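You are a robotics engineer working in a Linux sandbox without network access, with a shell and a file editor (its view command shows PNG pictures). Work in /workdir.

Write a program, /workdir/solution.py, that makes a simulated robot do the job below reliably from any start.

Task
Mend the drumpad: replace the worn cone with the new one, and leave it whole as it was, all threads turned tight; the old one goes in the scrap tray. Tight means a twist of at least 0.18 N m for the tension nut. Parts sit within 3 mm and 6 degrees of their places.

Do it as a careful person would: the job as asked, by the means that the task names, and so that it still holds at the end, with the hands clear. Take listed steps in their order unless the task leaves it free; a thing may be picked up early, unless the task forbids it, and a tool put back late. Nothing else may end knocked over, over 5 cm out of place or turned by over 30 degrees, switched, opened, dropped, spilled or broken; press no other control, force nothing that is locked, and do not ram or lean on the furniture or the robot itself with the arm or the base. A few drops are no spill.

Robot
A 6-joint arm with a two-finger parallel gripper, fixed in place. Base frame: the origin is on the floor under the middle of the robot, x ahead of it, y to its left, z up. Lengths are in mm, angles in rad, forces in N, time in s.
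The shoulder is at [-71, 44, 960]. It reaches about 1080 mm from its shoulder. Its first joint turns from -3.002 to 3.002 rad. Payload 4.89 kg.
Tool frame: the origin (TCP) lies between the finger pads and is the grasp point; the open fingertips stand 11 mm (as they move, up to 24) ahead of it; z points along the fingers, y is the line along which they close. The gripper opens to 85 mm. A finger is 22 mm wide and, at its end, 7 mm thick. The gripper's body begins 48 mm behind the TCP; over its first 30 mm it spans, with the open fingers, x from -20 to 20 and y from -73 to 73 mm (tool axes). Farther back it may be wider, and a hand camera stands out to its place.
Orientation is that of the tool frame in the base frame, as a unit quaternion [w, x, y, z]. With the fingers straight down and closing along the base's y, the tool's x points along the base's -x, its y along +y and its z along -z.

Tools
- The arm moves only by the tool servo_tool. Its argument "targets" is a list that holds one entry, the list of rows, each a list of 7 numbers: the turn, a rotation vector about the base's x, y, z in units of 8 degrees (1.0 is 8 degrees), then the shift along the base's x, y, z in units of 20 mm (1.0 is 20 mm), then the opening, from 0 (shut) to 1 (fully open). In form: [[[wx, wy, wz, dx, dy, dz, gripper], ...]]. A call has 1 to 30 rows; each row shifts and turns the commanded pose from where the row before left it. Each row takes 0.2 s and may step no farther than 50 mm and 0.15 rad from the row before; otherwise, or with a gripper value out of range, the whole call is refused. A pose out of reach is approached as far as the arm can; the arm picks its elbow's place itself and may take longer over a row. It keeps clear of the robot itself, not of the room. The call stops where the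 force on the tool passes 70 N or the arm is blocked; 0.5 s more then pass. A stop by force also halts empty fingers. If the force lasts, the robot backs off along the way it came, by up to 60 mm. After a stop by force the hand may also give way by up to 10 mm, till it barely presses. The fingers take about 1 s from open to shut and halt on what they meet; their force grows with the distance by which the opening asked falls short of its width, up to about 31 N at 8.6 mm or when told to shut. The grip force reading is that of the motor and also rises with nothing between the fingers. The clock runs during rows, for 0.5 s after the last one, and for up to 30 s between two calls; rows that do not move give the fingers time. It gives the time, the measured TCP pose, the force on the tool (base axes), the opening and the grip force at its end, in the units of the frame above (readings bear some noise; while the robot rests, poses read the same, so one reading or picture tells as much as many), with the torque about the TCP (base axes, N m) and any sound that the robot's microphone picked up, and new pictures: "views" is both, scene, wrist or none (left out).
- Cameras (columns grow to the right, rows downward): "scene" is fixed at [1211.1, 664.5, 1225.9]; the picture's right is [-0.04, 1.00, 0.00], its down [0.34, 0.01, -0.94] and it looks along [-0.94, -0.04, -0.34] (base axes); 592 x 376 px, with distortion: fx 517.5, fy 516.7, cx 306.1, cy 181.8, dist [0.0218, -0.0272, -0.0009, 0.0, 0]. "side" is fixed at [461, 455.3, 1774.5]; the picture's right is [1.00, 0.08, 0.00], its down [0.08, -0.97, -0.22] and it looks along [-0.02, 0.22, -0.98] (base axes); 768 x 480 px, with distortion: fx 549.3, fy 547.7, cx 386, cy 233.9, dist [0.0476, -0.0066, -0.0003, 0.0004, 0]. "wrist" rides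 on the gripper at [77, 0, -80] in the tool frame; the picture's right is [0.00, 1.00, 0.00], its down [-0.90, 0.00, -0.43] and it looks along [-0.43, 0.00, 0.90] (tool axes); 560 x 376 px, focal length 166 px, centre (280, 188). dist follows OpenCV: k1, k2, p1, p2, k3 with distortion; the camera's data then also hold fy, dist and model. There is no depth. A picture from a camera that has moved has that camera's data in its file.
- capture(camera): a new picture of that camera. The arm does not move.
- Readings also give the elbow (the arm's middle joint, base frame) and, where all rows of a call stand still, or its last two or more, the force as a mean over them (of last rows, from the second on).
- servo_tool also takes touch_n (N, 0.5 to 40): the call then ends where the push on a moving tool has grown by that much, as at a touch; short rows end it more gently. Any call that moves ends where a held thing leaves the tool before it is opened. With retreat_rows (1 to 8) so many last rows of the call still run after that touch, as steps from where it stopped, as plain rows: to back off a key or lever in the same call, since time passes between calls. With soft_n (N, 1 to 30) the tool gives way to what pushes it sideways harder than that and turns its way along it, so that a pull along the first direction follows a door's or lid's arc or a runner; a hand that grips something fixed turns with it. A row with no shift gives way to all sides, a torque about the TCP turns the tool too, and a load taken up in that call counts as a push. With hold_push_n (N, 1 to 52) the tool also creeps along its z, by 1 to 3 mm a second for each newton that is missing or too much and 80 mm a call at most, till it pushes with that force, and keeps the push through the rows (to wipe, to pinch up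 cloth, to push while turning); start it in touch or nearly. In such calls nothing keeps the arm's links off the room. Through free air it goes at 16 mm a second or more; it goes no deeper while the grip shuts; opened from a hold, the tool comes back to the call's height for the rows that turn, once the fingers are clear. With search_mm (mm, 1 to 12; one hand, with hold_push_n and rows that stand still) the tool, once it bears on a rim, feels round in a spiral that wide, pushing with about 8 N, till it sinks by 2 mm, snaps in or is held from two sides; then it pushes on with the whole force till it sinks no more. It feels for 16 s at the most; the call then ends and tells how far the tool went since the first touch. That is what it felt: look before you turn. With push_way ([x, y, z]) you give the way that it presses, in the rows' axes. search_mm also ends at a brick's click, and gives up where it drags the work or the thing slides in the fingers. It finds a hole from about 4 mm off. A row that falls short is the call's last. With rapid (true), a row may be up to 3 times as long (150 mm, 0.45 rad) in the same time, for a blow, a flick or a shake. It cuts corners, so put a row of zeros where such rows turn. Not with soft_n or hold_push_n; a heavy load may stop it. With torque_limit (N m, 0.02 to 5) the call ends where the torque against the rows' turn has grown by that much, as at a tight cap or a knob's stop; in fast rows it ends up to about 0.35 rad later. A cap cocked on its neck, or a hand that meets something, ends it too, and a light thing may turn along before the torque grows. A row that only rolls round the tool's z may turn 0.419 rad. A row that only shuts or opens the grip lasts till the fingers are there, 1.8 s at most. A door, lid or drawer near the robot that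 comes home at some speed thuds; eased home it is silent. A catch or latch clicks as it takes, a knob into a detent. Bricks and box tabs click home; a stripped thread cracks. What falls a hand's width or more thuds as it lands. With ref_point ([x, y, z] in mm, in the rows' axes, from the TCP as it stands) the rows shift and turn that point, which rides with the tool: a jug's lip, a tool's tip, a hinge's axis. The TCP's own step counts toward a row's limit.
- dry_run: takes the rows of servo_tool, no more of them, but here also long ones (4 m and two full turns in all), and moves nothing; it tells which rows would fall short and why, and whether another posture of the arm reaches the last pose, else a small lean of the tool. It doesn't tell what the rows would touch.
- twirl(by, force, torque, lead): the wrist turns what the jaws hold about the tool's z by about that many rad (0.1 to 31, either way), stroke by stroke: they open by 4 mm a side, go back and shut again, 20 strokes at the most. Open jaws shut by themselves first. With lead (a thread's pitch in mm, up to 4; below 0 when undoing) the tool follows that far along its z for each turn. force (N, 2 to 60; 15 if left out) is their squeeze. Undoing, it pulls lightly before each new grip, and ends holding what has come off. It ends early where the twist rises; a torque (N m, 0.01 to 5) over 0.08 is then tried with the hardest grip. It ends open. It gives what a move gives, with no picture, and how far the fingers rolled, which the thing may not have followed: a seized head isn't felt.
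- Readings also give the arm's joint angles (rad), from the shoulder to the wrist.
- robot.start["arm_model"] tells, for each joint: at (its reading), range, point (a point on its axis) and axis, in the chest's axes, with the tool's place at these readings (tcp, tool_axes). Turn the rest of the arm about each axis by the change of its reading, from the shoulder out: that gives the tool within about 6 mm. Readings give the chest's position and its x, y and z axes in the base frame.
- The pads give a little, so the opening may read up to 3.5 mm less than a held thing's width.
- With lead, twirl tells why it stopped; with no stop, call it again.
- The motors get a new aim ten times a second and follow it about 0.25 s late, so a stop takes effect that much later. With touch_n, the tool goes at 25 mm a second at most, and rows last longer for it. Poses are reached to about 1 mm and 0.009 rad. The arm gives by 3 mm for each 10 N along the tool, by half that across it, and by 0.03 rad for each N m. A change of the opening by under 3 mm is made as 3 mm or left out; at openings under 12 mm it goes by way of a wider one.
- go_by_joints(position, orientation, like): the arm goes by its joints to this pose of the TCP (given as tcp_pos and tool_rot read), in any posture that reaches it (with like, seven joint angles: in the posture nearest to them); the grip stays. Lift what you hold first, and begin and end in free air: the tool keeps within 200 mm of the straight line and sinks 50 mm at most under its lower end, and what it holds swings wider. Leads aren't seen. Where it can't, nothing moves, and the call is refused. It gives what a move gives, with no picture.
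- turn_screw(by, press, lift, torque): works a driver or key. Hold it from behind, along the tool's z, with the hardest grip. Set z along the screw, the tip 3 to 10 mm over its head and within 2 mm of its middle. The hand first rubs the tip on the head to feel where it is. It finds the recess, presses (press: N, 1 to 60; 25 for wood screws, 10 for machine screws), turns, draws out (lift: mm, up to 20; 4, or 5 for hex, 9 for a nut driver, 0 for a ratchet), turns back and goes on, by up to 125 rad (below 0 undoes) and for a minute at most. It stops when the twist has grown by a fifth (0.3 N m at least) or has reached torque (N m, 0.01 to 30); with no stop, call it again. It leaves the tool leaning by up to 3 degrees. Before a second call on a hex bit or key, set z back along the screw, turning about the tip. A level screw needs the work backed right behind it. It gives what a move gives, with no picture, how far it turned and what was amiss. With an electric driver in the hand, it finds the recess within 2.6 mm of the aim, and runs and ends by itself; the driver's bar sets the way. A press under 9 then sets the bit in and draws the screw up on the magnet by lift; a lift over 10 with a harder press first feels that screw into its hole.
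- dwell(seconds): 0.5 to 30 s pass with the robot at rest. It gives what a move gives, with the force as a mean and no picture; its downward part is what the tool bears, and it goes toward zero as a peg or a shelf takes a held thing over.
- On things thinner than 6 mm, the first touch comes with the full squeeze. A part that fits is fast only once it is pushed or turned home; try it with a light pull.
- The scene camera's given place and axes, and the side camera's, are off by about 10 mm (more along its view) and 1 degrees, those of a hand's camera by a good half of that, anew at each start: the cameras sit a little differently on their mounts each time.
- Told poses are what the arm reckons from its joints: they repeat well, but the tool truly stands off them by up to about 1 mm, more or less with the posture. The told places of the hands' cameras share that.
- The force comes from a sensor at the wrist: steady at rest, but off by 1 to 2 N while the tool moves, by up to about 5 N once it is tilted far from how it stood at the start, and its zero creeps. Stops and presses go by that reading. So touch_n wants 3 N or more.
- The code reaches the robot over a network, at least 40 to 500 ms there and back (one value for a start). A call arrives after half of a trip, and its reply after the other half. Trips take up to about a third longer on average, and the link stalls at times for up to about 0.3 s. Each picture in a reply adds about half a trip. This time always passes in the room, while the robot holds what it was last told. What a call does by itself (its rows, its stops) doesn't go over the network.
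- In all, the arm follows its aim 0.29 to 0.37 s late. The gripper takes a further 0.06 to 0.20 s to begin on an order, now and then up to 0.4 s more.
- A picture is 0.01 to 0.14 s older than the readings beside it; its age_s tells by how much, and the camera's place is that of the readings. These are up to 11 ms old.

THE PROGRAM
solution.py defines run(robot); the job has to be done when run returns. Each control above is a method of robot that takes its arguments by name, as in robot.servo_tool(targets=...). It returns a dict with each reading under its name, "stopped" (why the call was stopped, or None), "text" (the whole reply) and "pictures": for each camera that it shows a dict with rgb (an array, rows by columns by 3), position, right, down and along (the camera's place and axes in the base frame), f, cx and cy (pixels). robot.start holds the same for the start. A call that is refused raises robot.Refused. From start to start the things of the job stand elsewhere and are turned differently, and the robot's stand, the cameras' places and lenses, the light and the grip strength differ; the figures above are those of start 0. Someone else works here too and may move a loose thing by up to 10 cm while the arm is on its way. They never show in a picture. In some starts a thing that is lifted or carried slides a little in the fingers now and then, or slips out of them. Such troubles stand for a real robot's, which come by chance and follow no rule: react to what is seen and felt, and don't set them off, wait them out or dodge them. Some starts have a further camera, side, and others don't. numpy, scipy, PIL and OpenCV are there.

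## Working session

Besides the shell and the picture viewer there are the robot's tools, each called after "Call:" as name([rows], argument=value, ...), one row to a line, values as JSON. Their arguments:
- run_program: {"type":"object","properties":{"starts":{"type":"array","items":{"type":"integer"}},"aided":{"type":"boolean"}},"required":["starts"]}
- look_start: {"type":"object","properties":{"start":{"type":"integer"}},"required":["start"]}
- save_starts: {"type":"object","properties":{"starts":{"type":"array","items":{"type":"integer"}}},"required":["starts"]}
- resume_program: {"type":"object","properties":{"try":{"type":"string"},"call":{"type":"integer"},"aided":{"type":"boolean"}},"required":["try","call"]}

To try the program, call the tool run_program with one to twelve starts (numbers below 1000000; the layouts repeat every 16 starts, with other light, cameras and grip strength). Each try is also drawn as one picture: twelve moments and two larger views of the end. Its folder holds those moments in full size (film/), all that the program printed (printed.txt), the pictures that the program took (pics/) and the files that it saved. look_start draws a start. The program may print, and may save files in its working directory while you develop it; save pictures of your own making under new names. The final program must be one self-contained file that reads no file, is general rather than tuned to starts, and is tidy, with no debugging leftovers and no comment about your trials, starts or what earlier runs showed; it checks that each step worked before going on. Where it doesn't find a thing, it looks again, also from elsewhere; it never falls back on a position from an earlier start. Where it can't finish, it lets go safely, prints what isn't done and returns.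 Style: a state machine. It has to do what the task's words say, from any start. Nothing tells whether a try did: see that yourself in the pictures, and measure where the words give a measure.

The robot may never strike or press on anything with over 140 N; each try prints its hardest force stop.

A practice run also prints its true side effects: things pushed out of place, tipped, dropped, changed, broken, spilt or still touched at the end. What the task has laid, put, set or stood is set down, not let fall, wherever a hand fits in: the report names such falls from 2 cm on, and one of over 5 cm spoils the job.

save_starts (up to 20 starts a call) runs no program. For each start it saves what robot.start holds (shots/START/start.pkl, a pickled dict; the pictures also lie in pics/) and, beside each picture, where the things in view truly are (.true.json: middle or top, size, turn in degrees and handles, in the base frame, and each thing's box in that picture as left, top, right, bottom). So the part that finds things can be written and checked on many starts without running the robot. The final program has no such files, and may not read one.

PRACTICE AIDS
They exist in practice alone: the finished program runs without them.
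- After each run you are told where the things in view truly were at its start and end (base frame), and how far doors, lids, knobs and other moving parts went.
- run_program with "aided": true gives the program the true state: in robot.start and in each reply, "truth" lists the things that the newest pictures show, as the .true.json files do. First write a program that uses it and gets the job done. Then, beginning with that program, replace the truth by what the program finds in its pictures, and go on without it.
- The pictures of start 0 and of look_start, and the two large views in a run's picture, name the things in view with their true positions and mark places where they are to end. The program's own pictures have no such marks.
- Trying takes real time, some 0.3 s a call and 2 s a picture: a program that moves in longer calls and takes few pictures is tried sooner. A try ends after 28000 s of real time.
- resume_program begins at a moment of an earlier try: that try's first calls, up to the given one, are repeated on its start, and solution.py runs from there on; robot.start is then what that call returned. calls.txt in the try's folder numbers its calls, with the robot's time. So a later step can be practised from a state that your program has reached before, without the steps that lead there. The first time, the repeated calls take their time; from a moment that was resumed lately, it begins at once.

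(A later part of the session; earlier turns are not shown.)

```bash
cd /workdir && sed -n 1,430p src/h_job.py
```

```text
# ---------------------------------------------------------------- the job

class Job:
    """The state machine. Each state does one step, checks it and names the next state.

    An errand names a thing and the state that delivers it once it is in the hand. Trouble leads to the state
    "recover", which has the thing put aside or looked for, so that the errand can begin anew.
    """

    def __init__(self, robot):
        self.robot, self.arm = robot, Arm(robot)
        self.errands = [(name, "put_aside") for name in NUTS] + [("bench", "take_stock"), ("stack", "park_part")]
        self.errands += [("worn cone", "scrap_cone"), ("new cone", "seat_cone"), ("stack", "fit_part")]
        self.errands += [(name, "start_nut") for name in NUTS[::-1]] + [("bench", "take_stock")]
        self.drum_leads, self.drum_foot, self.first_view, self.first_looks = [], None, None, []
        self.mount, self.bench = np.zeros(6), None
        self.turns = dict.fromkeys(NUTS, 0.0)
        self.missing, self.just_found, self.vain_searches, self.failed_grips = {}, None, 0, []
        self.held, self.grasp, self.pad_height, self.stack_aside = None, None, None, None

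    # ------------------------------------------------------------ moving and looking

    def view(self):
        picture = self.robot.capture(camera="wrist")["pictures"]["wrist"]
        return View(picture, self.mount, self.arm.width)

    def over_table(self, place, axes, opening):
        """How far the hand stays above the table at a pose, apart from the fingers' ends."""
        hand = hand_points(opening)
        return place[2] + (hand[hand[:, 2] < -20] @ axes[2]).min() - self.bench.table - 6

    def room(self, place, axes, opening, skip=()):
        """How far the hand and the wrist are from the nearest thing at a pose."""
        bench, housings = self.bench, self.arm.housings(place, axes)
        wrist_room = np.minimum(bench.gaps(housings), np.maximum(housings[:, 2] - bench.table, -bench.inset(housings))) - 70
        return min(bench.gaps(place + hand_points(opening) @ axes.T, skip).min(), self.over_table(place, axes, opening), wrist_room.min())

    def clear(self, place, axes):
        load_room = self.bench.gaps(self.load_at(place, axes).points()).min() if self.held else np.inf
        return load_room > 16 and self.room(place, axes, max(self.arm.width, self.arm.opening)) > 9

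    def travel(self, goal, axes):
        """Goes up, across and down to a pose, and carries a load no higher than it has to."""
        arm = self.arm
        pivot = self.grasp[0] if self.held else np.zeros(3)
        stops = [(arm.aim, arm.aim_axes), (goal, axes)]
        if length(goal[:2] - arm.aim[:2]) > 6 or length(turn_between(arm.aim_axes, axes)) > 0.2:
            for z in self.bench.table + np.arange(CARRY_HEIGHT if self.held and not self.missing else TRAVEL_HEIGHT, SAFE_HEIGHT + 60, 10):
                tops = [(arm.within_reach(at(place, z), way) if place[2] < z else place, way) for place, way in stops]
                if all(self.clear(*pose) for pose in tops + arm.line(*tops, 12.0, pivot)):
                    break
            else:
                raise Trouble("the hand has no free way")
            stops[1:1] = [top for top, stop in zip(tops, stops) if top[0][2] > stop[0][2]]
        poses = []
        for start, end in zip(stops, stops[1:]):
            poses += arm.line(start, end, 35.0, pivot) + [end] * (0 if end is stops[-1] else 2)
        arm.follow(poses)

    def look_from(self, xy, height, wrist):
        arm = self.arm
        arm.opening = arm.opening if self.held else 85.0
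        axes = attitude(arm.heading_for(xy, wrist))
        place = arm.within_reach(self.bench.point(xy, height), axes)
        while not self.clear(place, axes) and place[2] < self.bench.table + SAFE_HEIGHT:
            place = arm.within_reach(place + at(-8 * unit(self.bench.back), 8.0), axes)
        self.travel(place, axes)
        return self.view()

    def look_round(self, xy, height, wrists=(-1.57, 1.57)):
        return [self.look_from(xy, height, wrist) for wrist in sorted(wrists, reverse=bool(self.arm.wrist > 0))]

    def confirm(self, thing, views, half):
        """A thing as the views show it close to its pose, or None. What is hidden counts as being there."""
        views = [view for view in views if not self.bench.hides(thing, view)]
        if not views:
            return thing
        seen, score = thing.adjusted(views, half, half / 16)
        self.note("confirm", thing.name, len(views), seen.middle - thing.middle, score)
        return seen if score > thing.FAINT and np.abs(seen.middle - thing.middle).max() < 0.9 * half else None

    def feel_top(self, top, span):
        """The height at which the shut fingers meet a thing's top, within a span of where it is expected."""
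        arm = self.arm
        arm.settle(top + UP * (fingertips(0) + span), arm.aim_axes, 1.0)
        touched = arm.feel(top[2] + fingertips(0) - span, 3.5, 1.2)
        z = arm.place[2] - fingertips(0)
        arm.move(arm.aim + UP * 30)
        if not touched:
            raise Trouble("the fingers feel nothing where something should be")
        return z

    # ------------------------------------------------------------ holding

    def load_at(self, place, axes):
        return self.held.posed(place + axes @ self.grasp[0], axes @ self.grasp[1])

    def hand_for(self, load, grasp=None):
        """The pose of the hand that has a thing at a pose. A grasp is the thing's pose in the tool frame."""
        offset, own_axes = grasp or self.grasp
        axes = load.axes @ own_axes.T
        return load.middle - axes @ offset, axes

    def hold(self, thing):
        self.bench.remove(thing.name)
        self.turns.pop(thing.name, None)
        self.held, self.grasp = thing, ((thing.middle - self.arm.place) @ self.arm.axes, self.arm.axes.T @ thing.axes)

    def check_grip(self):
        if not self.arm.holds() or self.head_slipped():
            raise Trouble("the %s left the fingers" % ("head" if self.head_slipped() else self.held.name))

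    def head_slipped(self):
        return isinstance(self.held, Stack) and self.arm.holds() and self.arm.width < HOOP_RADIUS - RIM_BORE - 2.5

    def failures(self, place, axes):
        """How often a grip has failed near a pose since the last good one."""
        return sum(length(place - pose[0]) < 15 and length(turn_between(axes, pose[1])) < 0.3 for pose in self.failed_grips)

    def lower(self, place, axes, back):
        """Takes the open hand down to a grip from some way back."""
        self.arm.settle(place + back, axes)
        if self.arm.feel(place[2], 6.0, 4.5, back):
            raise Trouble("the fingers met something on their way down")
        self.arm.trust_reading()
        self.arm.settle(place, axes, 0.6)

    def carry(self, load, above):
        """Takes the held thing to some way above a pose."""
        place, axes = self.hand_for(load)
        self.travel(self.arm.within_reach(place + UP * above, axes, 2.0), axes)
        self.check_grip()

    def sink(self, z):
        """Lowers the held thing to a height of the hand; says whether it ended at a touch. A jolt at the outset is none."""
        start = self.arm.place[2]
        touched = self.arm.feel(z, 3.5, 1.2)
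        if touched and self.arm.place[2] > start - 1:
            touched = self.arm.feel(z, 3.5, 1.2)
        self.check_grip()
        return touched

    def set_down(self, load, above, below):
        """Lowers the held thing until it touches, and says how far above the expected height that was."""
        place, axes = self.hand_for(load)
        self.arm.settle(place + UP * above, axes, 0.4)
        touched = self.sink(place[2] - below)
        self.note("down", load.name, touched, self.arm.place - place, self.arm.width)
        if not touched:
            raise Trouble("nothing bears the %s" % self.held.name)
        return self.arm.place[2] - place[2]

    def release(self, thing, opening, rise):
        self.arm.grip(opening)
        self.held = None
        self.bench.put(thing)
        self.arm.trust_reading()
        self.arm.move(self.arm.within_reach(self.arm.aim + UP * rise, self.arm.aim_axes, 2.0), step=15.0)

    # ------------------------------------------------------------ getting to know the bench

    def find_drum(self):
        arm = self.arm
        if not self.drum_leads:
            places = grid(arm.base, 1100, 4.0)
            cameras = [View(picture) for name, picture in self.robot.start["pictures"].items() if name != "wrist"]
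            score = sum(ndimage.maximum_filter(ring_score(view, places, USUAL_TABLE + 73), 13) for view in cameras)
            score = ndimage.uniform_filter(score, 13) * (length(places - arm.base) > arm.STAND_RADIUS)
            for _ in range(4):
                self.drum_leads.append(peak(score, places)[0])
                score *= length(places - self.drum_leads[-1]) > 150
        near = self.drum_leads.pop(0)
        arm.opening = 85.0
        radius, z = max(length(arm.place[:2] - arm.base), 530.0), max(arm.place[2], USUAL_TABLE + SAFE_HEIGHT)
        arm.move(arm.within_reach(at(arm.place, z), arm.aim_axes))
        arm.move(arm.within_reach(at(arm.base + radius * unit(bearing(arm.place[:2] - arm.base)), z), arm.aim_axes))
        stand = arm.base + min(radius, 750.0) * unit(bearing(near - arm.base))
        arm.swing(at(stand, z), attitude(arm.heading_for(stand, -np.pi / 2)))
        self.mount = np.zeros(6)
        self.first_view = self.view()
        middle, score = find_spot(self.first_view, near, USUAL_TABLE + MESH_HEIGHT, 140)
        if score < 0.3:
            raise Trouble("the drum is not in view")
        self.drum_leads.insert(0, middle)
        self.drum_foot = at(middle, USUAL_TABLE)
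        return "measure_drum"

    def measure_drum(self):
        arm, foot = self.arm, self.drum_foot
        home = arm.homeward(foot)
        self.first_looks = []
        for way, offset, height, wrist in ((0, 40, 320, -1.57), (0, 40, 320, 1.57), (1.57, 90, 205, 1.57),
                                           (0, -25, 160, 0.0), (-1.57, 90, 205, -1.57), (0, 60, 175, -2.6)):
            xy = foot[:2] + offset * unit(home + way)
            axes = attitude(arm.heading_for(xy, wrist))
            arm.move(arm.within_reach(at(xy, foot[2] + height), axes), axes)
            self.first_looks.append((arm.place, arm.axes, self.view()))
        views = [look[2] for look in self.first_looks]
        fit = DrumFit(views, foot)
        self.note("drum", fit.values, fit.support(0), fit.support(3, 4, 5))
        if fit.support(0) < 0.3 or fit.support(3, 4, 5) < 0.9:
            raise Trouble("the drum's outline is not clear")
        top = min((ring[0] for ring in fit.rings(fit.values)[3:]), key=lambda top: length(top[:2] - arm.base))
        arm.opening = 0.0
        arm.move(top + UP * 60, attitude(arm.heading_for(top, -2.6)))
        fit.set_table(self.feel_top(top, 20.0) - NUT_TOP)
        self.mount = fit.values[:6]
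        self.first_view.remount(self.mount)
        bench = self.bench = Bench(fit, [self.first_view] + views)
        self.note("bench", bench.table, bench.foot, bench.slant, bench.left, bench.front, bench.right)
        for thing in (bench.seat, bench.in_cup(Cone("worn cone", "ochre")), *(bench.on_stud(name, 0.0) for name in NUTS)):
            bench.put(thing)
        for thing in (Tray("tray", bench.point(bench.centre)), Cone("new cone", "blue").resting(bench.point(bench.centre))):
            found, score = self.sightings(thing, views[:2])[0]
            self.note("first", found.name, found.middle, score)
            bench.put(found)
            if score < thing.CLEAR:
                self.lose(found)
        return "choose"

    def sightings(self, thing, views):
        """Poses that a thing may have, each with its score, the best first."""
        found = [thing.recognised(views, place, half) for place, half in self.bench.leads(thing, views)]
        return sorted([sighting for sighting in found if not self.bench.taken(sighting[0])] + [(thing, -1.0)], key=lambda sighting: -sighting[1])

    def look_past_known(self, xy, height, wrists):
        """Views without the outlines of the things whose places are known."""
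        views = self.look_round(xy, height, wrists)
        for view, thing in product(views, self.bench.things.values()):
            if not (isinstance(thing, Piece) and self.bench.hides(thing, view)):
                view.erase(thing.strokes(view))
        return views

    def changed_places(self):
        """Looks once more from where the drum was measured, for places that show something new."""
        views, marks = [], []
        self.arm.opening = 85.0
        for place, axes, before in self.first_looks:
            self.travel(place, axes)
            self.arm.settle(place, axes)
            views.append(self.view())
            marks.append(self.bench.changes(before, views[-1]))
        return self.bench.peaks(views, marks, 4)[:3]

    def hints(self, thing):
        """Places that are worth a close look, as they turn up in views from where a thing was and from elsewhere."""
        bench = self.bench
        for index, xy in enumerate((thing.middle[:2], bench.beside(-150, -20), bench.beside(20, -110), bench.beside(140, 30))):
            views = self.look_past_known(xy, SEARCH_HEIGHT - 30 * self.vain_searches, np.array([-1.57, 1.57]) + 0.5 * self.vain_searches)
            self.note("leads", thing.name, *[np.append(rough.middle, score) for rough, score in self.sightings(thing, views)[:2]])
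            yield from [rough.middle for rough, score in self.sightings(thing, views)[:2] if score > thing.CLEAR / 2]
            if index == 0 and isinstance(thing, Nut) and not self.held:
                yield from self.changed_places()

    def back_on_stud(self, nut):
        """Whether a nut that was lost near its stud sits on it, as the fingers feel."""
        if length(nut.middle[:2] - self.bench.studs[nut.name]) > 60 or nut.middle[2] < self.bench.table + HOOP_TOP:
            return False
        lean, low, high = self.stroke(nut.name)
        self.reach_nut(nut.name, lean, np.clip(self.arm.wrist, low, high))
        self.arm.grip(0.0)
        width = self.arm.width
        self.arm.grip(TURNING_OPENING)
        self.arm.move(self.arm.aim + UP * 16)
        return abs(width - 2 * NUT_RADIUS) < 3

    def search(self):
        bench, thing = self.bench, next(iter(self.missing.values()))
        if isinstance(thing, Nut) and not self.held and not self.vain_searches and self.back_on_stud(thing):
            self.turns[thing.name] = THREAD_LENGTH / PITCH
            return self.found(bench.on_stud(thing.name, THREAD_LENGTH))
        for xy in self.hints(thing):
            place = bench.floor(xy) if isinstance(thing, Piece) else bench.point(xy)
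            views = self.look_past_known(place, TRAVEL_HEIGHT + 30 * isinstance(thing, Round), (-2.1, 0.0, 2.1))
            found, score = thing.recognised(views, place, 15)
            self.note("close", found.middle, found.tilt, found.way, score)
            if score > thing.CLEAR and not bench.taken(found):
                return self.found(found)
        print("The %s is nowhere to be seen." % thing.name)
        bench.decoys, self.vain_searches = [], self.vain_searches + 1
        return "search" if self.vain_searches < 3 else "give_up"

    def take_stock(self):
        """Checks that the loose things on the table are still where they were left."""
        bench = self.bench
        loose = [thing for thing in bench.things.values() if length(thing.middle[:2] - bench.centre) > SHELL_RADIUS and thing.name not in self.turns]
        views = self.look_round(np.mean([thing.middle for thing in loose], axis=0), SEARCH_HEIGHT)
        for thing in loose:
            if not self.confirm(thing, views, 6):
                self.lose(thing)
        return self.done()

    # ------------------------------------------------------------ keeping track

    def known(self, name):
        return self.held if self.held and self.held.name == name else self.bench.things.get(name)

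    def lose(self, thing):
        self.bench.remove(thing.name)
        self.turns.pop(thing.name, None)
        self.missing.update((part.name, part) for part in thing.parts())
        return "choose"

    def found(self, thing):
        bench = self.bench
        del self.missing[thing.name]
        bench.put(bench.settled(thing) if isinstance(thing, Round) else thing)
        self.just_found, self.vain_searches = thing.name, 0
        if thing.name == "head" and "hoop" in self.missing:
            self.missing["hoop"] = Hoop(thing.middle, thing.axes)
        if "head" in bench.things and "hoop" in bench.things and bench.things["hoop"].sits_at(bench.things["head"]):
            bench.remove("head")
            hoop = bench.remove("hoop")
            bench.put(bench.settled(Stack(hoop.middle, hoop.axes)))
        return "choose"

    def done(self):
        del self.errands[0]
        return "choose"

    def scrapped(self):
        return self.bench.things["tray"].contains(self.bench.things["worn cone"].middle)

    def choose(self):
        if self.missing:
            return "search"
        if not self.errands:
            if self.scrapped():
                return "withdraw"
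            self.errands.append(("worn cone", "scrap_cone"))
        if self.held and self.errands[0] == (self.held.name, "park_part"):
            return "park_part"
        self.errands = [errand for errand in self.errands if errand[0] not in ("head", "hoop")]
        if self.errands[0][0] == "stack" and not self.known("stack"):
            self.errands.insert(0, self.toward_stack())
        name, delivery = self.errands[0]
        if self.held or name == "bench":
            return delivery
        thing = self.known(name)
        if name == "stack" and (self.bench.lies_flat(thing) if delivery == "park_part" else thing.sits_at(self.bench.seat)):
            return self.done()
        if isinstance(thing, Round):
            return "make_room" if delivery == "park_part" else "take_part"
        if name in self.turns:
            return "undo_nut" if delivery == "put_aside" else "drive_nut"
        if delivery == "scrap_cone" and self.scrapped():
            return self.done()
        if thing.resting_tilt() and delivery != "put_aside":
            self.errands.insert(0, (name, "put_aside"))
        return "take_piece"

    # ------------------------------------------------------------ loose nuts and cones

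    def grips(self, piece, best_lean=None):
        """Grips on a piece: the merit, the pose of the hand, its opening and the piece as the hand sees it.

        A piece that lies is taken by its sides, or else by its ends, just to get it out of a tight place.
        """
        arm, bench = self.arm, self.bench
        height, between_pads, _, leans = piece.HOLDS[piece.resting_tilt()]
        leans = (best_lean, *leans) if best_lean else leans
        in_cup = length(piece.middle[:2] - bench.centre) < 5 and piece.middle[2] < bench.table + HEAD_FOOT
        side = piece.point(height) + UP * (4.5 if in_cup else 0.0)
        if piece.lies():
            ways = [(side, piece.way + np.pi, 0, leans), (side, piece.way, 5, [lean for lean in leans if lean > -0.4])]
        else:
            ways = [(side, heading, 0, leans) for heading in arm.heading_for(side, np.arange(-14, 15) * 0.2)]
        ways = [(*way, piece.OPENING - less) for way in ways for less in (0, 10)]
        ways += [(piece.middle, piece.way + across, 14, (-0.3, 0.0, 0.3), piece.OPENING + 6) for across in (-np.pi / 2, np.pi / 2) if piece.lies()]
        for target, heading, flaw, these_leans, opening in ways:
            for lean in these_leans:
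                axes = leaning(heading, lean)
                place = target - axes @ between_pads
                if arm.reaches(place, axes, 45) and (room := self.room(place, axes, opening, (piece.name, "cup" if in_cup else ""))) > -3:
                    flaws = flaw + 14 * abs(lean - leans[0]) + 0.7 * abs(opening - piece.OPENING) + 25 * self.failures(place, axes)
                    merit = min(room, 14) + 4 * min(room - 2, 0) - flaws - 0.2 * abs(arm.wrist_for(place, axes) - arm.wrist)
                    yield merit, place, axes, opening, piece.posed(piece.middle, turn(UP * (0.0 if piece.lies() else heading - piece.way)) @ piece.axes)

    def take_piece(self):
        arm, (name, delivery) = self.arm, self.errands[0]
        grips = list(self.grips(self.bench.things[name], self.stroke(name)[0] if delivery == "start_nut" else None))
        if not grips:
            raise Trouble("the hand has no room at the %s" % name)
        merit, place, axes, arm.opening, piece = max(grips, key=lambda grip: grip[0])
        self.note("grip", name, merit, lean_of(axes), piece.tilt, arm.opening)
        above = piece.points()[:, 2].max() + 6 - (place + hand_points(arm.opening) @ axes.T)[:, 2].min()
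        self.travel(place + UP * above, axes)
        arm.settle(place + UP * above, axes, 1.0)
        if name != self.just_found:
            seen = self.confirm(piece, [self.view()], 4)
            if not seen:
                return self.lose(piece)
            place, piece = place + (seen.middle - piece.middle) / 2, piece.posed((seen.middle + piece.middle) / 2, piece.axes)
        self.just_found = None
        self.failed_grips.append((place, axes))
        self.lower(place, axes, UP * above)
        arm.grip(piece.SQUEEZE)
        if not arm.holds():
            self.bench.decoys.append(piece)
        if not arm.holds() or abs(arm.width - piece.HOLDS[piece.resting_tilt()][2]) > 4.5 and not piece.is_endwise(axes):
            raise Trouble("the grip on the %s reads %.1f mm" % (name, arm.width))
        self.failed_grips, self.bench.decoys = [], []
        self.hold(piece.posed(piece.middle - arm.axes[:, 1] * ((piece.middle - arm.place) @ arm.axes[:, 1]), piece.axes))
        arm.move(arm.aim + UP * 14, step=7.0)
        self.check_grip()
        return delivery

    def ways_to_put(self, place, tilt, least_room, skip=()):
        """Poses in which the held piece can be let go at a place, the best first."""
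        ways = []
        for way in all_round(30):
            load = self.held.resting(place, tilt, way)
            pose = self.hand_for(load)
            room = self.room(*pose, self.held.OPENING, skip) if self.arm.reaches(*pose, 50) else -np.inf
            if room > least_room:
                ways.append((0.5 * abs(self.arm.wrist_for(*pose) - self.arm.wrist) - min(room, 16), load))
        return [load for _, load in sorted(ways, key=lambda way: way[0])]

    def upright_at(self, place, skip=()):
        ways = self.ways_to_put(place, 0.0, -3, skip)
        if not ways:
            raise Trouble("the hand has no room to put the %s" % self.held.name)
        return ways[0]

    def spot_aside(self):
        """The pose in which to let the held piece go on the table, and the pose in which it comes to rest there.

        The piece ends upright if this grip allows it, and else so that the next grip gets further.
```

```bash
cd /workdir && sed -n 431,860p src/h_job.py
```

```text
        """
        bench, piece = self.bench, self.held
        places, gaps = bench.spots(18, 32)
        cost = length(places - self.arm.place[:2]) / 8 - np.minimum(gaps, 36) - np.minimum(bench.inset(places), 70) / 3
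        if ("stack", "park_part") in self.errands and self.known("stack"):
            self.stack_aside = self.stack_aside or self.place_aside(self.known("stack"))
        if ("stack", "park_part") in self.errands and self.stack_aside:
            cost += 100 * (length(places - self.stack_aside.middle[:2]) < 150)
        turnable = not piece.is_endwise(self.hand_for(piece)[1])
        for tilt in [tilt for tilt in piece.LET_GO_TILTS if turnable and tilt < piece.tilt - 0.3] + [piece.resting_tilt()]:
            if self.over_table(*self.hand_for(piece.resting(bench.point(bench.centre), tilt)), piece.OPENING) > 8:
                for xy in places[np.argsort(cost)][:300:2]:
                    for load in self.ways_to_put(bench.point(xy), tilt, 8)[:6]:
                        at_rest = load.resting(bench.point(xy), load.resting_tilt(), load.way)
                        if not load.resting_tilt() or any(grip[0] > 9 for grip in self.grips(at_rest)):
                            return load, at_rest
        raise Trouble("the table has no room for the %s" % piece.name)

    def put_aside(self):
        load, at_rest = self.spot_aside()
        self.note("aside", load.name, (load.middle[:2] - self.bench.centre) @ self.bench.frame, load.tilt, lean_of(self.hand_for(load)[1]))
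        self.carry(load, 28.0)
        intruder = self.bench.intruder(self.view(), self.bench.point(load.middle))
        self.note("intruder", intruder and intruder.name)
        if intruder:
            self.lose(intruder)
            raise Trouble("the %s has been moved" % intruder.name)
        self.set_down(load, 16.0, 8.0)
        self.release(at_rest, load.OPENING, 45.0)
        seen = self.confirm(at_rest, [self.view()], 8)
        if seen:
            self.bench.put(seen)
        else:
            self.lose(at_rest)
        return "choose" if at_rest.resting_tilt() else self.done()

    def scrap_cone(self):
        tray = self.bench.things["tray"]
        load = self.upright_at(tray.middle + UP * TRAY_FLOOR)
        self.carry(load, 60.0)
        if not self.confirm(tray, [self.view()], 8) and self.just_found != "tray":
            return self.lose(tray)
        self.just_found = None
        if self.set_down(load, 34.0, 8.0) > 16:
            raise Trouble("something is in the cone's way")
        self.release(load, load.OPENING, 55.0)
        return self.done() if self.confirm(load, [self.view()], 8) else self.lose(load)

    def seat_cone(self):
        arm, bench = self.arm, self.bench
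        load = self.upright_at(bench.point(bench.centre, CUP_FLOOR), ("cup",))
        self.carry(load, 40.0)
        for offset in ((0, 0), *(2.0 * unit(load.way + all_round(4)[[0, 2, 1, 3]]))):
            if self.set_down(load.posed(load.middle + at(offset, 0.0), load.axes), 18.0, 6.0) < 6:
                break
            arm.move(arm.aim + UP * 8)
        else:
            raise Trouble("the cone does not go into its cup")
        self.release(load, load.OPENING, 42.0)
        tip = load.point(2 * load.half)
        arm.opening = 0.0
        self.travel(tip + UP * 45, attitude(arm.heading_for(tip, arm.wrist)))
        high_by = self.feel_top(tip, 12.0) - tip[2]
        self.note("cone top", high_by)
        if abs(high_by) > 2.5:
            raise Trouble("the cone does not sit in its cup")
        return self.done()

    # ------------------------------------------------------------ nuts on their studs

    def turning_pose(self, name, lean, wrist):
        place = self.bench.point(self.bench.studs[name], TURNING_HEIGHT)
        return place, leaning(self.arm.heading_for(place, wrist), lean)

    def stroke(self, name, leans=(0.0, 0.14, 0.2, 0.28, 0.36)):
        """The lean and the range of the last joint with which a nut is turned fastest."""
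        wrists, plans = np.arange(-20, 21) * 0.1425, []
        for lean in leans:
            poses = [self.turning_pose(name, lean, wrist) for wrist in wrists]
            fine = [self.arm.reaches(*pose, 16) and self.room(*pose, TURNING_OPENING, (name, "stack", "shell")) > 9 for pose in poses]
            for (run,) in ndimage.find_objects(ndimage.label(fine)[0]):
                low, high = wrists[run][[0, -1]]
                plans.append(((high - low) / (3 + (high - low) * (2.8 if lean else 1.0)) - 0.1 * abs(lean), lean, low, high))
        if not plans or max(plans)[0] < 0.1:
            raise Trouble("the hand can't turn at the %s" % name)
        return max(plans)[1:]

    def reach_nut(self, name, lean, wrist):
        """Puts the open fingers round a nut, with the last joint at an angle."""
        arm = self.arm
        place, axes = self.turning_pose(name, lean, wrist)
        if length(arm.place - place) < 8 and abs(lean_of(arm.axes) - lean) < 0.04:
            arm.roll(wrist - arm.wrist, place[2] - arm.aim[2], first=[arm.grip_row(TURNING_OPENING)])
            if arm.stopped:
                raise Trouble("the hand can't turn back")
            arm.trust_reading()
            if length((arm.place - place) * (1, 1, 0.4)) > 0.6 or length(split(arm.axes)[1] - split(axes)[1]) > 0.012:
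                arm.settle(place, axes)
        else:
            arm.grip(max(arm.width, TURNING_OPENING))
            arm.opening = TURNING_OPENING
            self.travel(arm.within_reach(place + UP * 30, axes, 2.0), axes)
            self.lower(place, axes, UP * (20.0 + self.turns.get(name, THREAD_LENGTH / PITCH) * PITCH))

    def twist_nut(self, name, wrist, torque_limit):
        """Grips a nut and turns it along its thread until the last joint is at an angle; says whether it went all the way."""
        arm, start = self.arm, self.arm.wrist
        first = [arm.grip_row(0.0)] + [arm.row(-UP * 0.8)] * int(wrist > start)
        ran = arm.roll(wrist - start, (start - wrist) / TAU * PITCH, first=first, torque_limit=torque_limit)
        if abs(arm.width - 2 * NUT_RADIUS) > 3:
            raise Trouble("the grip on the %s reads %.1f mm" % (name, arm.width))
        self.turns[name] += (start - arm.wrist) / TAU
        return ran

    def undo_nut(self):
        arm, name = self.arm, self.errands[0][0]
        lean, low, high = self.stroke(name)
        self.note("stroke", name, lean, low, high)
        while self.turns[name] * PITCH < 2.2 * THREAD_LENGTH:
            self.reach_nut(name, lean, high)
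            if not self.twist_nut(name, low, 1.0):
                raise Trouble("the %s does not turn" % name)
            z = arm.place[2]
            if self.turns[name] * PITCH > THREAD_LENGTH - 0.1 and not arm.feel(z + 6, 6.0, 1.2):
                self.hold(self.bench.on_stud(name, THREAD_LENGTH + arm.place[2] - z))
                arm.feel(z + 16, 12.0, 2.5)
                self.check_grip()
                return "put_aside"
        raise Trouble("the %s does not come off" % name)

    def start_nut(self):
        arm, name = self.arm, self.held.name
        lean = round(lean_of(self.hand_for(self.held)[1]), 2)
        lean, low, high = self.stroke(name, (lean if abs(lean) > 0.05 else 0.0,))
        axes = self.turning_pose(name, lean, low)[1]
        load = self.bench.on_stud(name, THREAD_LENGTH)
        load = load.posed(load.middle, axes @ self.grasp[1])
        self.carry(load, 24.0)
        if self.set_down(load, 16.0, 5.0) > 4:
            arm.send([arm.row()] * 5, hold_push_n=8, search_mm=4, push_way=(-UP).tolist())
            arm.aim = arm.place.copy()
            self.note("searched", arm.place - self.hand_for(load)[0])
            self.check_grip()
            if arm.place[2] - self.hand_for(load)[0][2] > 4:
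                raise Trouble("the %s does not find its stud" % name)
        self.held, self.turns[name] = None, THREAD_LENGTH / PITCH
        self.bench.put(load)
        self.twist_nut(name, min(arm.wrist + 1.3, high), 0.1)
        return "drive_nut"

    def drive_nut(self):
        name = self.errands[0][0]
        lean, low, high = self.stroke(name)
        while self.turns[name] > -2.5:
            self.reach_nut(name, lean, low)
            if not self.twist_nut(name, high, 0.1):
                self.note("seated", self.turns[name], self.arm.twist)
                if self.turns[name] < 1:
                    return "tighten_nut"
                print("The %s binds before its seat and comes off again." % name)
                self.errands.insert(0, (name, "put_aside"))
                return "choose"
        raise Trouble("the %s does not reach its seat" % name)

    def tighten_nut(self):
        arm, name = self.arm, self.errands[0][0]
        lean, low, high = self.stroke(name)
        self.reach_nut(name, lean, np.clip(arm.wrist - 0.3, low, max(low, high - 1.2)))
        arm.rest()
        idle, start = arm.twist, arm.wrist
        arm.grip(0.0)
        while abs(arm.twist - idle) < TIGHT:
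            if arm.wrist > min(start + 1.2, high):
                self.turns[name] -= (arm.wrist - start) / TAU
                return "drive_nut"
            if not arm.roll(np.clip((TIGHT + 0.03 - abs(arm.twist - idle)) / 1.3, 0.04, 0.14), pace=0.07):
                raise Trouble("the hand is stopped at the %s" % name)
            self.note("twist", arm.wrist, arm.twist - idle)
        self.turns[name] = 0.0
        self.release(self.bench.on_stud(name, 0.0), TURNING_OPENING, 22.0)
        return self.done()

    # ------------------------------------------------------------ the hoop and the head

    def pinch_room(self, part, grasp, skip=(), rise=48.0):
        place, axes = self.hand_for(part, grasp)
        if abs(self.arm.wrist_for(place, axes)) > 2.7 or not self.arm.reaches(place, axes, rise):
            return -np.inf
        return self.room(place, axes, PINCH_OPENING, (part.name, *self.turns, *skip))

    def drum_seat(self, part, grasp):
        """The pose on the drum at which a grasp has room, the one from before if it has, or None."""
        seats = (part.posed(self.bench.seat.middle, turn(UP * third) @ self.bench.seat.axes) for third in THIRDS)
        return next((seat for seat in seats if self.pinch_room(seat, grasp, ("head", "hoop"), 60.0) > 1), None)

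    def pinch_for(self, part):
        """The grasp on a part, or None: the present one, or one with room where the part is and, if it can be, on the drum."""
        if part is self.held:
            return self.grasp
        options = [(-np.inf, None)]
        for grasp, flaw in part.pinches():
            if (room := self.pinch_room(part, grasp)) > 1:
                pose, seat = self.hand_for(part, grasp), self.drum_seat(part, grasp)
                flaws = 16 * flaw + 9 * self.failures(*pose) + (2 * abs(wrap(seat.way - self.bench.back)) if seat else 14)
                options.append((min(room, 8) + self.arm.reach_left(*pose) / 100 - flaws, grasp))
        return max(options, key=lambda option: option[0])[1]

    def turned_free(self, part, grasp, middle, skip, spare):
        """A level pose of a part at a place, turned so that it and the hand have room to spare, also for a new grasp. Or None."""
        gaps, rise = self.bench.gaps, 48 + 6 * spare
        for change in sorted(all_round(24) - np.pi, key=abs):
            pose = part.posed(middle, turn(UP * (self.bench.back + change)))
            if (self.pinch_room(pose, grasp, skip, rise) > spare and gaps(pose.ears(), skip).min(initial=99) > EAR_RADIUS + spare
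                    and gaps(pose.points(), skip).min() > 2
                    and any(self.pinch_room(pose, anew, skip, rise) > spare for anew, _ in pose.pinches())):
                return pose
        return None

    def place_aside(self, part):
        """The pose in which a part is laid aside: at a free place, or at one that can be cleared, or else at a tight one."""
        bench, grasp = self.bench, self.pinch_for(part)
        if not grasp:
            raise Trouble("the hand has no room at the %s" % part.name)
        skips = [(part.name,)] + [(part.name, "new cone", *NUTS)] * (part is not self.held)
        for (inset, spare), skip in product(((50, 12), (25, 4)), skips):
            places, gaps = bench.spots(HOOP_RADIUS, inset, skip, not part.MESH)
            cost = length(places - bench.centre) / 15 - np.minimum(gaps, 25) - np.minimum(bench.inset(places), 105) / 4
            for xy in places[np.argsort(cost)]:
                if pose := self.turned_free(part, grasp, bench.laid(part, xy, 0.0).middle, skip, spare):
                    return pose
        raise Trouble("the table has no room for the %s" % part.name)

    def seat_for(self, part):
        """The pose in which a part is fitted: on the drum, but the hoop alone on the head. None if that can't be done."""
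        bench, head, grasp = self.bench, self.known("head"), self.pinch_for(part)
        if not grasp:
            return None
        if part.name == "hoop" and not head.sits_at(bench.seat):
            return self.turned_free(part, grasp, head.middle, ("head", "hoop"), 4) if bench.lies_flat(head) else None
        return self.drum_seat(part, grasp)

    def toward_stack(self):
        """The next errand toward having the hoop on the head again."""
        head, hoop = self.known("head"), self.known("hoop")
        if hoop is self.held:
            return "hoop", "fit_part" if self.seat_for(hoop) else "park_part"
        return "head" if head is self.held or self.bench.lies_flat(hoop) and not self.seat_for(hoop) else "hoop", "fit_part"

    def make_room(self):
        self.stack_aside = self.place_aside(self.known(self.errands[0][0]))
        in_way = [name for name, thing in self.bench.things.items() if isinstance(thing, Piece) and self.stack_aside.covers(thing)]
        self.note("part aside", (self.stack_aside.middle[:2] - self.bench.centre) @ self.bench.frame, str(in_way))
        self.errands[:0] = [(name, "put_aside") for name in in_way]
        return "choose" if in_way else "take_part"

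    def see_held_part(self):
        """Measures how a part hangs in the hand: it can sag between the pads and slide round its own axis."""
        arm, views, (heading, sag) = self.arm, [self.view()], split(self.grasp[1])
        load, pads = self.load_at(arm.place, arm.axes), arm.place + arm.axes @ PADS
        lever = 0.0, np.copysign(np.mean(load.WALL), self.grasp[0][1]), self.pad_height
        sags = arm.axes @ turn(at(grid(sag, 0.3, 0.0075).reshape(-1, 2), 0.0))
        middles, axes = pads + sags @ lever, sags @ attitude(heading)
        seeds = [load.posed(middles[index], axes[index]) for index in (len(sags) // 2, np.argmax(load.outline_scores(views, middles, axes)))]
        seen, support = max((seed.fitted(views, [0.3, 0.3, 0.6, 0.02, 0.02], pads) for seed in seeds), key=lambda found: found[1])
        seen = seen.with_ears(views)
        self.note("held part", seen.middle - load.middle, turn_between(load.axes, seen.axes), support)
        if support > 0.7 * seen.CLEAR:
            self.hold(seen)
        else:
            arm.wary_moves = 4

    def take_part(self):
        arm, part = self.arm, self.known(self.errands[0][0])
        grasp = self.pinch_for(part)
        if not grasp:
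            raise Trouble("the hand has no room at the %s" % part.name)
        place, axes = self.hand_for(part, grasp)
        self.note("pinch", np.degrees(wrap(bearing(place - part.middle) - part.way)), self.pinch_room(part, grasp), bool(self.drum_seat(part, grasp)), part.tilt)
        arm.opening = PINCH_OPENING
        self.travel(place - axes[:, 2] * 24, axes)
        views = [self.view()]
        seen, support = part.adjusted(views, 8, 1.0)[0].fitted(views, [4, 4, 0.3, 0.003, 0.003])
        self.note("part seen", seen.middle - part.middle, seen.way - part.way, support, seen.match(views))
        if support < part.CLEAR:
            return self.lose(part)
        place, axes = self.hand_for(seen, grasp)
        self.failed_grips.append((place, axes))
        self.lower(place, axes, -axes[:, 2] * 18)
        arm.grip(0.0)
        if not seen.fits_grip(arm.width):
            raise Trouble("the grip on the %s reads %.1f mm" % (seen.name, arm.width))
        self.hold(seen)
        self.pad_height = (PADS - grasp[0]) @ grasp[1][:, 2]
        if arm.feel(place[2] + 36 + 100 * seen.tilt, 14.0, 3.0):
            print("The %s sticks and is taken anew." % seen.name)
            self.sink(place[2])
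            return self.let_go(seen)
        self.failed_grips = []
        self.check_grip()
        self.see_held_part()
        arm.move(*self.hand_for(seen.posed(seen.middle + UP * (42 + 100 * seen.tilt), turn(UP * seen.way))), step=6.0)
        self.check_grip()
        self.see_held_part()
        return self.lose(self.known("head")) if part.name == "hoop" else self.errands[0][1]

    def let_go(self, part):
        """Opens the pinch and measures where the part has come to rest."""
        self.release(part, PINCH_OPENING, 30.0)
        views = [self.look_from(part.middle, TRAVEL_HEIGHT, self.arm.wrist)]
        seen, support = part.adjusted(views, 12, 1.0)[0].parts()[-1].fitted(views, [4, 4, 4, 0.05, 0.05])
        seen = seen.with_ears(views)
        self.note("let go", seen.middle - part.middle, turn_between(part.axes, seen.axes), support)
        if support < seen.CLEAR:
            return self.lose(part)
        self.bench.put(self.bench.settled(part.posed(seen.middle, seen.axes)))
        return "choose"

    def park_part(self):
        load = self.place_aside(self.held)
        self.carry(load, 30.0)
        if self.set_down(load, 22.0, 14.0) > 14:
            raise Trouble("something is in the %s's way" % load.name)
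        return self.let_go(load)

    def over_studs(self, seat):
        """Lowers a part onto its seat and says how far above it that ended.

        Just past the studs' tops the part swivels about its nearest ear, so that the far ears find their studs.
        """
        arm, (place, axes) = self.arm, self.hand_for(seat)
        arm.settle(place + UP * 27, axes, 0.4, 0.006)
        if not self.sink(place[2] + 17):
            pivot = min([*seat.ears(), seat.middle], key=lambda point: length(point - place))
            parts = np.arange(1, 25) / 24
            swivels = turn(UP * 0.024 * np.sin(2 * TAU * parts)[:, None])
            arm.send(arm.rows_through([(pivot + swivel @ (arm.aim - pivot) - UP * 6 * part, swivel @ arm.aim_axes)
                                       for part, swivel in zip(parts, swivels)]), touch_n=15)
            self.note("swivelled", arm.place - place, arm.stopped, arm.reply["wrist_force"], arm.reply["wrist_torque"])
            self.sink(place[2] - 8)
        self.note("down", seat.name, True, arm.place - place, arm.width)
        return arm.place[2] - place[2]

    def fit_part(self):
        seat = self.seat_for(self.held)
        if not seat:
            raise Trouble("the hand has no room to fit the %s" % self.held.name)
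        finger_on_rim = RIM_TOP - PINCH_HEIGHT + fingertips(0) if seat.name == "hoop" else 0.0
        for shift in ((0.0, 0.0), *(1.3 * unit(seat.way + THIRDS))):
            self.carry(seat, 42.0)
            self.see_held_part()
            if self.over_studs(seat.posed(seat.middle + at(shift, 0.0), seat.axes)) < finger_on_rim + 3:
                state = self.let_go(seat)
                return self.lose(self.known("head")) if seat.name == "hoop" else state
        raise Trouble("the %s does not go on" % seat.name)

    # ------------------------------------------------------------ trouble and the end

    def free_hand(self):
        """Opens the fingers unless they carry something, and backs off upward."""
        arm = self.arm
        arm.rest()
        if not (self.held and arm.holds()):
            arm.grip(max(arm.width + 14, arm.opening))
        arm.feel(arm.place[2] + 28, 15.0, 4.0)

    def recover(self):
        arm, held = self.arm, self.held
        if held and arm.holds() and not self.head_slipped() and self.errands[0][1] in ("put_aside", "park_part"):
            self.bench.shun(self.load_at(arm.place, arm.axes).middle)
        arm.wary_moves = 4 if held or arm.stopped else 0
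        self.free_hand()
        if self.bench is None:
            return "find_drum"
        if self.head_slipped():
            head, self.held = self.load_at(arm.place, arm.axes).parts()
            self.lose(head)
            self.see_held_part()
        elif held and arm.holds():
            errand = held.name, "park_part" if isinstance(held, Round) else "put_aside"
            if self.errands[0] != errand:
                self.errands.insert(0, errand)
            elif isinstance(held, Round) and self.errands[1][0] in ("stack", "head", "hoop"):
                del self.errands[0]
        elif held:
            self.lose(self.load_at(arm.place, arm.axes))
            self.held = None
        elif not self.missing and self.errands and self.errands[0][0] in self.bench.things:
            self.lose(self.bench.things[self.errands[0][0]])
            self.errands.insert(0, ("bench", "take_stock"))
        return "choose"

    def give_up(self):
        """Says what is left to do, sets what the hand holds down on whatever is under it, and backs off."""
        print("Not done:", "; ".join("%s: %s" % (name, delivery.replace("_", " ")) for name, delivery in self.errands))
        with suppress(Trouble, self.robot.Refused):
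            if self.held and self.arm.holds():
                self.arm.feel(self.bench.table + 15, 4.0, 3.0)
            self.held = None
            self.free_hand()

    def withdraw(self):
        self.look_from(self.bench.beside(-60, -80), SAFE_HEIGHT, 0.0)
        print("The drumpad is mended.")

    def note(self, *what):
        print(*what)

    def work(self, state="find_drum"):
        steps = troubles = 0
        while state:
            steps += 1
            if steps > MOST_STEPS or troubles > MOST_TROUBLES:
                state = "give_up"
            try:
                state = getattr(self, state)()
            except (Trouble, ValueError, self.robot.Refused) as trouble:
                print("Trouble in %s: %s." % (state, trouble))
                state, troubles = "recover", troubles + 1


def run(robot):
    Job(robot).work()
```

```bash
cd /workdir && cat dev/x_drop.py; echo -----; cat dev/x_cycle.py; echo -----; cat dev/tail.py; echo ----; cat dev/n.py; cat dev/load.py; cat dev/plan3.py
```

```text
def HOOK(job):
    rng=np.random.default_rng(int(abs(job.arm.place.sum())*100)+7)
    arm=job.arm
    job.errands=[("new cone","t_squeeze")]*4+[("new cone","t_drop"),("new cone","t_put")]*2+[("second nut","put_aside")]+[("second nut","t_drop"),("second nut","t_put")]*5
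    sq=list(rng.permutation([28.,25.,22.,16.]))+[24.]
    Cone.SQUEEZE=sq.pop(0)
    def truth(name):
        for n,k,o in job.robot.log[::-1]:
            if n=='capture': return [(t['centre'],t['tilt'],t['yaw']) for t in o['truth'] if t['name']==name and (t['centre'][2]<816 or name!='tension nut')]
    f0=job.found
    def found(t):
        job.note('   TRUTH',str(truth(t.name if 'nut' not in t.name else 'tension nut')),(t.middle[:2]-job.bench.centre)@job.bench.frame); return f0(t)
    job.found=found
    def t_squeeze():
        L=job.robot.log; job.note('SQUEEZE',Cone.SQUEEZE,str([(o['width'],o['finger_force'],bool(o['stopped'])) for n,k,o in L[-2:]])); arm.rest(); job.note('   then',arm.width,arm.squeeze)
        job.errands[0]=("new cone","put_aside"); Cone.SQUEEZE=sq.pop(0); return "put_aside"
    def t_put():
        job.errands[0]=(job.errands[0][0],"put_aside"); return "put_aside"
    def t_drop():
        b=job.bench
        while True:
            xy=b.beside(rng.uniform(-230,170),rng.uniform(-130,70))
            load=job.held.resting(b.point(xy),0.0,rng.uniform(0,TAU)); p,ax=job.hand_for(load)
            up=rng.uniform(35,60)+(60 if length(xy-b.centre)<135 else 0); p=p+UP*up
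            if arm.reaches(p,ax,60) and job.clear(p,ax) and (job.held.name!='new cone' or length(xy-b.centre)>135): break
        job.travel(p,ax); t=rng.uniform(0.3,0.7); h=split(ax)[0]; ax2=leaning(h,lean_of(ax)-t)
        if job.clear(p,ax2) and arm.reaches(p,ax2,30): arm.move(p,ax2)
        job.note('DROP',(xy-b.centre)@b.frame,up); arm.grip(50.); del job.errands[0]
        return "recover"
    job.t_squeeze,job.t_drop,job.t_put=t_squeeze,t_drop,t_put
    c0=job.choose
    def choose():
        if not job.errands and not job.missing: return "withdraw"
        return c0()
    job.choose=choose
-----

def HOOK(job):
    rng=np.random.default_rng(int(abs(job.arm.place.sum())*100)+7); arm=job.arm
    A,B=[("stack","t_drop"),("stack","fit_part")],[("stack","t_split"),("stack","fit_part")]
    job.errands=[(n,"put_aside") for n in NUTS]+[("stack","park_part"),("stack","fit_part")]+(B+A+B if rng.random()<0.6 else A+B+B)
    def truth(name):
        for n,k,o in job.robot.log[::-1]:
            t=[t for t in o.get('truth',[]) if name in t['name'] and 'centre' in t] if n=='capture' else []
            if t: return t[0]
    f0=job.found
    def found(t):
        if isinstance(t,Round): u=truth(t.name); job.note('   TRUTH',t.name,np.array(u['centre']),u['tilt'],u['yaw'],(t.middle[:2]-job.bench.centre)@job.bench.frame)
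        return f0(t)
    job.found=found
    def t_drop():
        s=job.bench.seat; load=job.stack_aside; f=rng.uniform(0.15,0.85)
        goal=job.held.posed(s.middle+(load.middle-s.middle)*(f,f,0)+UP*42,turn(UP*(job.held.way+wrap(load.way-s.way)*f)))
        job.travel(*job.hand_for(goal)); job.note('DROP',job.held.name,f); arm.grip(30.); del job.errands[0]
        return "recover"
    def t_split():
        st=job.known("stack"); p,ax=job.hand_for(st,job.pinch_for(st)); p=p+UP*9; arm.opening=30.
        job.travel(p+UP*20,ax); job.lower(p,ax,UP*15); arm.grip(0.); job.note('SPLIT',arm.width)
        job.bench.remove("stack"); head,hoop=st.parts(); job.bench.put(head); job.hold(hoop); job.pad_height=15.6
        arm.feel(p[2]+42,14.,3.); job.see_held_part()
        keep=job.bench.posts['x']=posts((job.stack_aside.middle[:2]+job.bench.centre)/2,85,job.bench.table+30)
        try: job.park_part()
        finally: del job.bench.posts['x']
        job.errands[0]=("head","t_drop")
        return job.take_part() if not job.missing else "choose"
    job.t_drop,job.t_split=t_drop,t_split
    c0=job.choose
    def choose():
        if not job.errands and not job.missing: return "withdraw"
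        if job.errands[0][1]=="t_drop" and not job.held and not job.missing and job.known("stack"): return "take_part"
        if job.errands[0][1]=="t_split" and not job.held and not job.missing and job.known("stack"): return "t_split"
        return c0()
    job.choose=choose
-----


# ---- development only
import pickle, traceback, io, sys as _sys
np.set_printoptions(suppress=True, precision=3, linewidth=220)
class Recorder:
    def __init__(s, robot): s._r=robot; s.Refused=robot.Refused; s.start=robot.start; s.log=[]
    def __getattr__(s, name):
        f=getattr(s._r,name)
        def call(**k):
            o=f(**k)
            s.log.append((name,k,{a:(b if a!='pictures' else {c:{e:g for e,g in d.items() if e!='rgb'} for c,d in b.items()}) for a,b in o.items()}))
            return o
        return call
def _plain(o):
    if isinstance(o,(Thing,Bench)): return ('@obj',type(o).__name__,_plain(o.__dict__))
    if isinstance(o,dict): return {k:_plain(v) for k,v in o.items()}
    if isinstance(o,list): return [_plain(v) for v in o]
    return o
def _fancy(o):
    if isinstance(o,tuple) and len(o)==3 and isinstance(o[0],str) and o[0]=='@obj':
        c=globals()[o[1]]; x=c.__new__(c); x.__dict__.update(_fancy(o[2])); return x
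    if isinstance(o,dict): return {k:_fancy(v) for k,v in o.items()}
    if isinstance(o,list): return [_fancy(v) for v in o]
    return o
def snapshot(job):
    d={k:v for k,v in job.__dict__.items() if k not in ('robot','arm','first_view','first_looks') and not callable(v)}
    return pickle.dumps((_plain(d),None,{k:v for k,v in job.arm.__dict__.items() if k not in('robot','reply')}))
def restore(job,blob):
    d,b,a=pickle.loads(blob); job.__dict__.update(_fancy(d)); job.arm.__dict__.update(a)
RESUME=None
def HOOK(job): pass
def run(robot):
    rec=Recorder(robot); marks=[]; lines=[]
    if RESUME and 'arm_model' not in rec.start: rec.start=dict(rec.start,arm_model=RESUME[2])
    job=Job(rec)
    def note(*what):
        lines.append('%4.0f #%d '%(job.arm.reply['clock'],len(rec.log))+' '.join(str(np.round(w,3)) if not isinstance(w,(str,bool,np.bool_,type(None))) else str(w) for w in what))
    job.note=note
    if RESUME: restore(job,RESUME[1])
    HOOK(job)
    for name in STATES:
        def wrapped(name=name,f=getattr(job,name)):
            if name!='choose': marks.append((name,len(rec.log),snapshot(job))); note('>',name,job.errands[0][0] if job.errands else '')
            try: return f()
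            except Trouble as e: note('!!',name,repr(e)); raise
            except Exception as e: note('!!!',name,traceback.format_exc()); raise
        setattr(job,name,wrapped)
    try:
        job.work(*RESUME[:1]) if RESUME else job.work()
    finally:
        pickle.dump((dict(rec.start,pictures={}),rec.log,marks),open('log.pkl','wb')); open('notes.txt','w').write('\n'.join(lines)+'\n')
def print(*a,**k):
    if not str(a[0]).startswith('Trouble'): _sys.stdout.write(' '.join(map(str,a))[:90]+'\n')
----
import sys,glob,re
# n.py RUNGLOB REGEX [max] [from-regex]
for run in sorted(glob.glob(f'/workdir/runs/*{sys.argv[1]}')):
    L=open(run+'/notes.txt').read().split('\n')
    if len(sys.argv)>4:
        k=[i for i,l in enumerate(L) if re.search(sys.argv[4],l)]; L=L[k[0]:] if k else []
    L=[re.sub(r' +',' ',re.sub(r'^ *\d+ ','',l)).replace('[ ','[').replace(' ]',']').replace("Trouble(","")[:170] for l in L if re.search(sys.argv[2],l)]
    L=[re.sub(r'(\d\d\.\d)\d+',r'\1',l) for l in L]
    print('==',run[-11:]); 
    if L: print('\n'.join(L[:int(sys.argv[3]) if len(sys.argv)>3 else 999]))
import glob,pickle,json,numpy as np,cv2,time
np.set_printoptions(suppress=True,precision=2,linewidth=200)
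for f in sorted(glob.glob('/workdir/src/*.py')): exec(compile(open(f).read(),f,'exec'))
def true_drum(truth):
    h=[t for t in truth if t['name']=='mesh head']
    if not h: return None
    c=np.array(h[0]['centre'][:2]); y=np.radians(h[0]['yaw'])
    return c,y
def start_truth(i):
    out=[]
    for f in glob.glob(f'/workdir/shots/{i}/pics/*.true.json'): out+=json.load(open(f))['things']
    return out
def pic_of(path):
    j=json.load(open(path.replace('.png','.json'))); 
    d={k:(np.array(v) if isinstance(v,list) else v) for k,v in j.items()}
    d['rgb']=cv2.imread(path)[...,::-1].copy(); return d
def sheet(ims,cols,out='/workdir/v/a.png'):
    ims=[np.ascontiguousarray(i if i.ndim==3 else np.dstack([i]*3)).clip(0,255).astype(np.uint8) for i in ims]
    h=max(i.shape[0] for i in ims); w=max(i.shape[1] for i in ims)
    ims=[cv2.copyMakeBorder(i,0,h-i.shape[0]+2,0,w-i.shape[1]+2,0) for i in ims]
    while len(ims)%cols: ims.append(np.zeros_like(ims[0]))
    cv2.imwrite(out,np.vstack([np.hstack(ims[i:i+cols]) for i in range(0,len(ims),cols)])[...,::-1])
def label(im,t):
    im=np.ascontiguousarray(im if im.ndim==3 else np.dstack([im]*3)).clip(0,255).astype(np.uint8); cv2.putText(im,str(t),(3,12),0,0.45,(0,255,0),1); return im
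def run_log(run):
    run=glob.glob(f'/workdir/runs/*{run}')[-1]
    s,log,marks=pickle.load(open(run+'/log.pkl','rb'))
    files=sorted(glob.glob(run+'/pics/*_wrist.png'),key=lambda f:int(f.split('/')[-1].split('_')[0]))[1:]
    caps=[i for i,(n,k,o) in enumerate(log) if n=='capture' and k['camera']=='wrist']
    return run,s,log,marks,dict(zip(caps,files))
def run_view(R,i,mount=None):
    run,s,log,marks,files=R
    w=[o['width'] for n,k,o in log[:i] if 'width' in o][-1]
    if mount is None: mount=pickle.loads(marks[-1][2])[0]['mount']
    p=dict(log[i][2]['pictures']['wrist'],rgb=cv2.imread(files[i])[...,::-1].copy())
    return View(p,mount,w)
def run_bench(R,n=-1):
    b=Bench.__new__(Bench); b.__dict__.update(pickle.loads(R[3][n][2])[1]); return b
def zoom(view,centre,curves=(),half=40,k=5):
    c=view.pixels(np.asarray(centre,float)); o=np.round(c-half).astype(int)
    M=np.array([[k,0,-o[0]*k+k/2-.5],[0,k,-o[1]*k+k/2-.5]],float)
    im=cv2.warpAffine(view.rgb,M,(2*half*k,2*half*k),flags=cv2.INTER_CUBIC).clip(0,255).astype(np.uint8)
    for pts,col in curves:
        for q in (view.pixels(pts)-o)*k+k/2-.5: cv2.circle(im,tuple(np.round(q).astype(int)),1,col,-1)
    return im
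exec(open('/workdir/dev/tail.py').read().split('RESUME=None')[0].replace('np.set_printoptions','dict'))
def run_job(R,call):
    m=[m for m in R[3] if m[1]<=call][-1]
    class Rr: pass
    r=Rr(); r.start=R[1]; j=Job(r); restore(j,m[2]); j.note=lambda *a:None; return j
def view_at(R,i):
    return run_view(R,i,_fancy(pickle.loads(R[3][-1][2])[0])['mount'])
def truth_at(R,i,name):
    return [t for t in R[2][i][2]['truth'] if name in t['name'] and 'centre' in t]
exec(open('/workdir/dev/plan.py').read().split("if __name__")[0])
from multiprocessing import Pool
def one(i):
    j=make(i); b=j.bench; fake(j); to_parked(j); rng=np.random.default_rng(i); n=b.remove('first nut'); c=[0,0,0,0]; bad=[]
    if i%2: b.put(b.seat)
    while sum(c)<40:
        xy=b.centre+rng.uniform(90,190)*unit(rng.uniform(0,TAU)); pc=n.resting(b.point(xy),1.33,rng.uniform(0,TAU))
        if b.gaps(pc.points()).min()<0 or b.inset(xy)<10 or b.things['tray'].contains(pc.middle): continue
        g=list(j.grips(pc))
        if not g: c[3]+=1; bad.append(str(np.round((xy-b.centre)@b.frame))); continue
        o=max(g,key=lambda g:g[0])[3]; c[{46:0,36:1,52:2}[o]]+=1
    return c,bad
if __name__=='__main__':
    with Pool(2) as P: o=P.map(one,range(16))
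    print(np.sum([c for c,b in o],0), *[x for c,b in o for x in b][:14])
```

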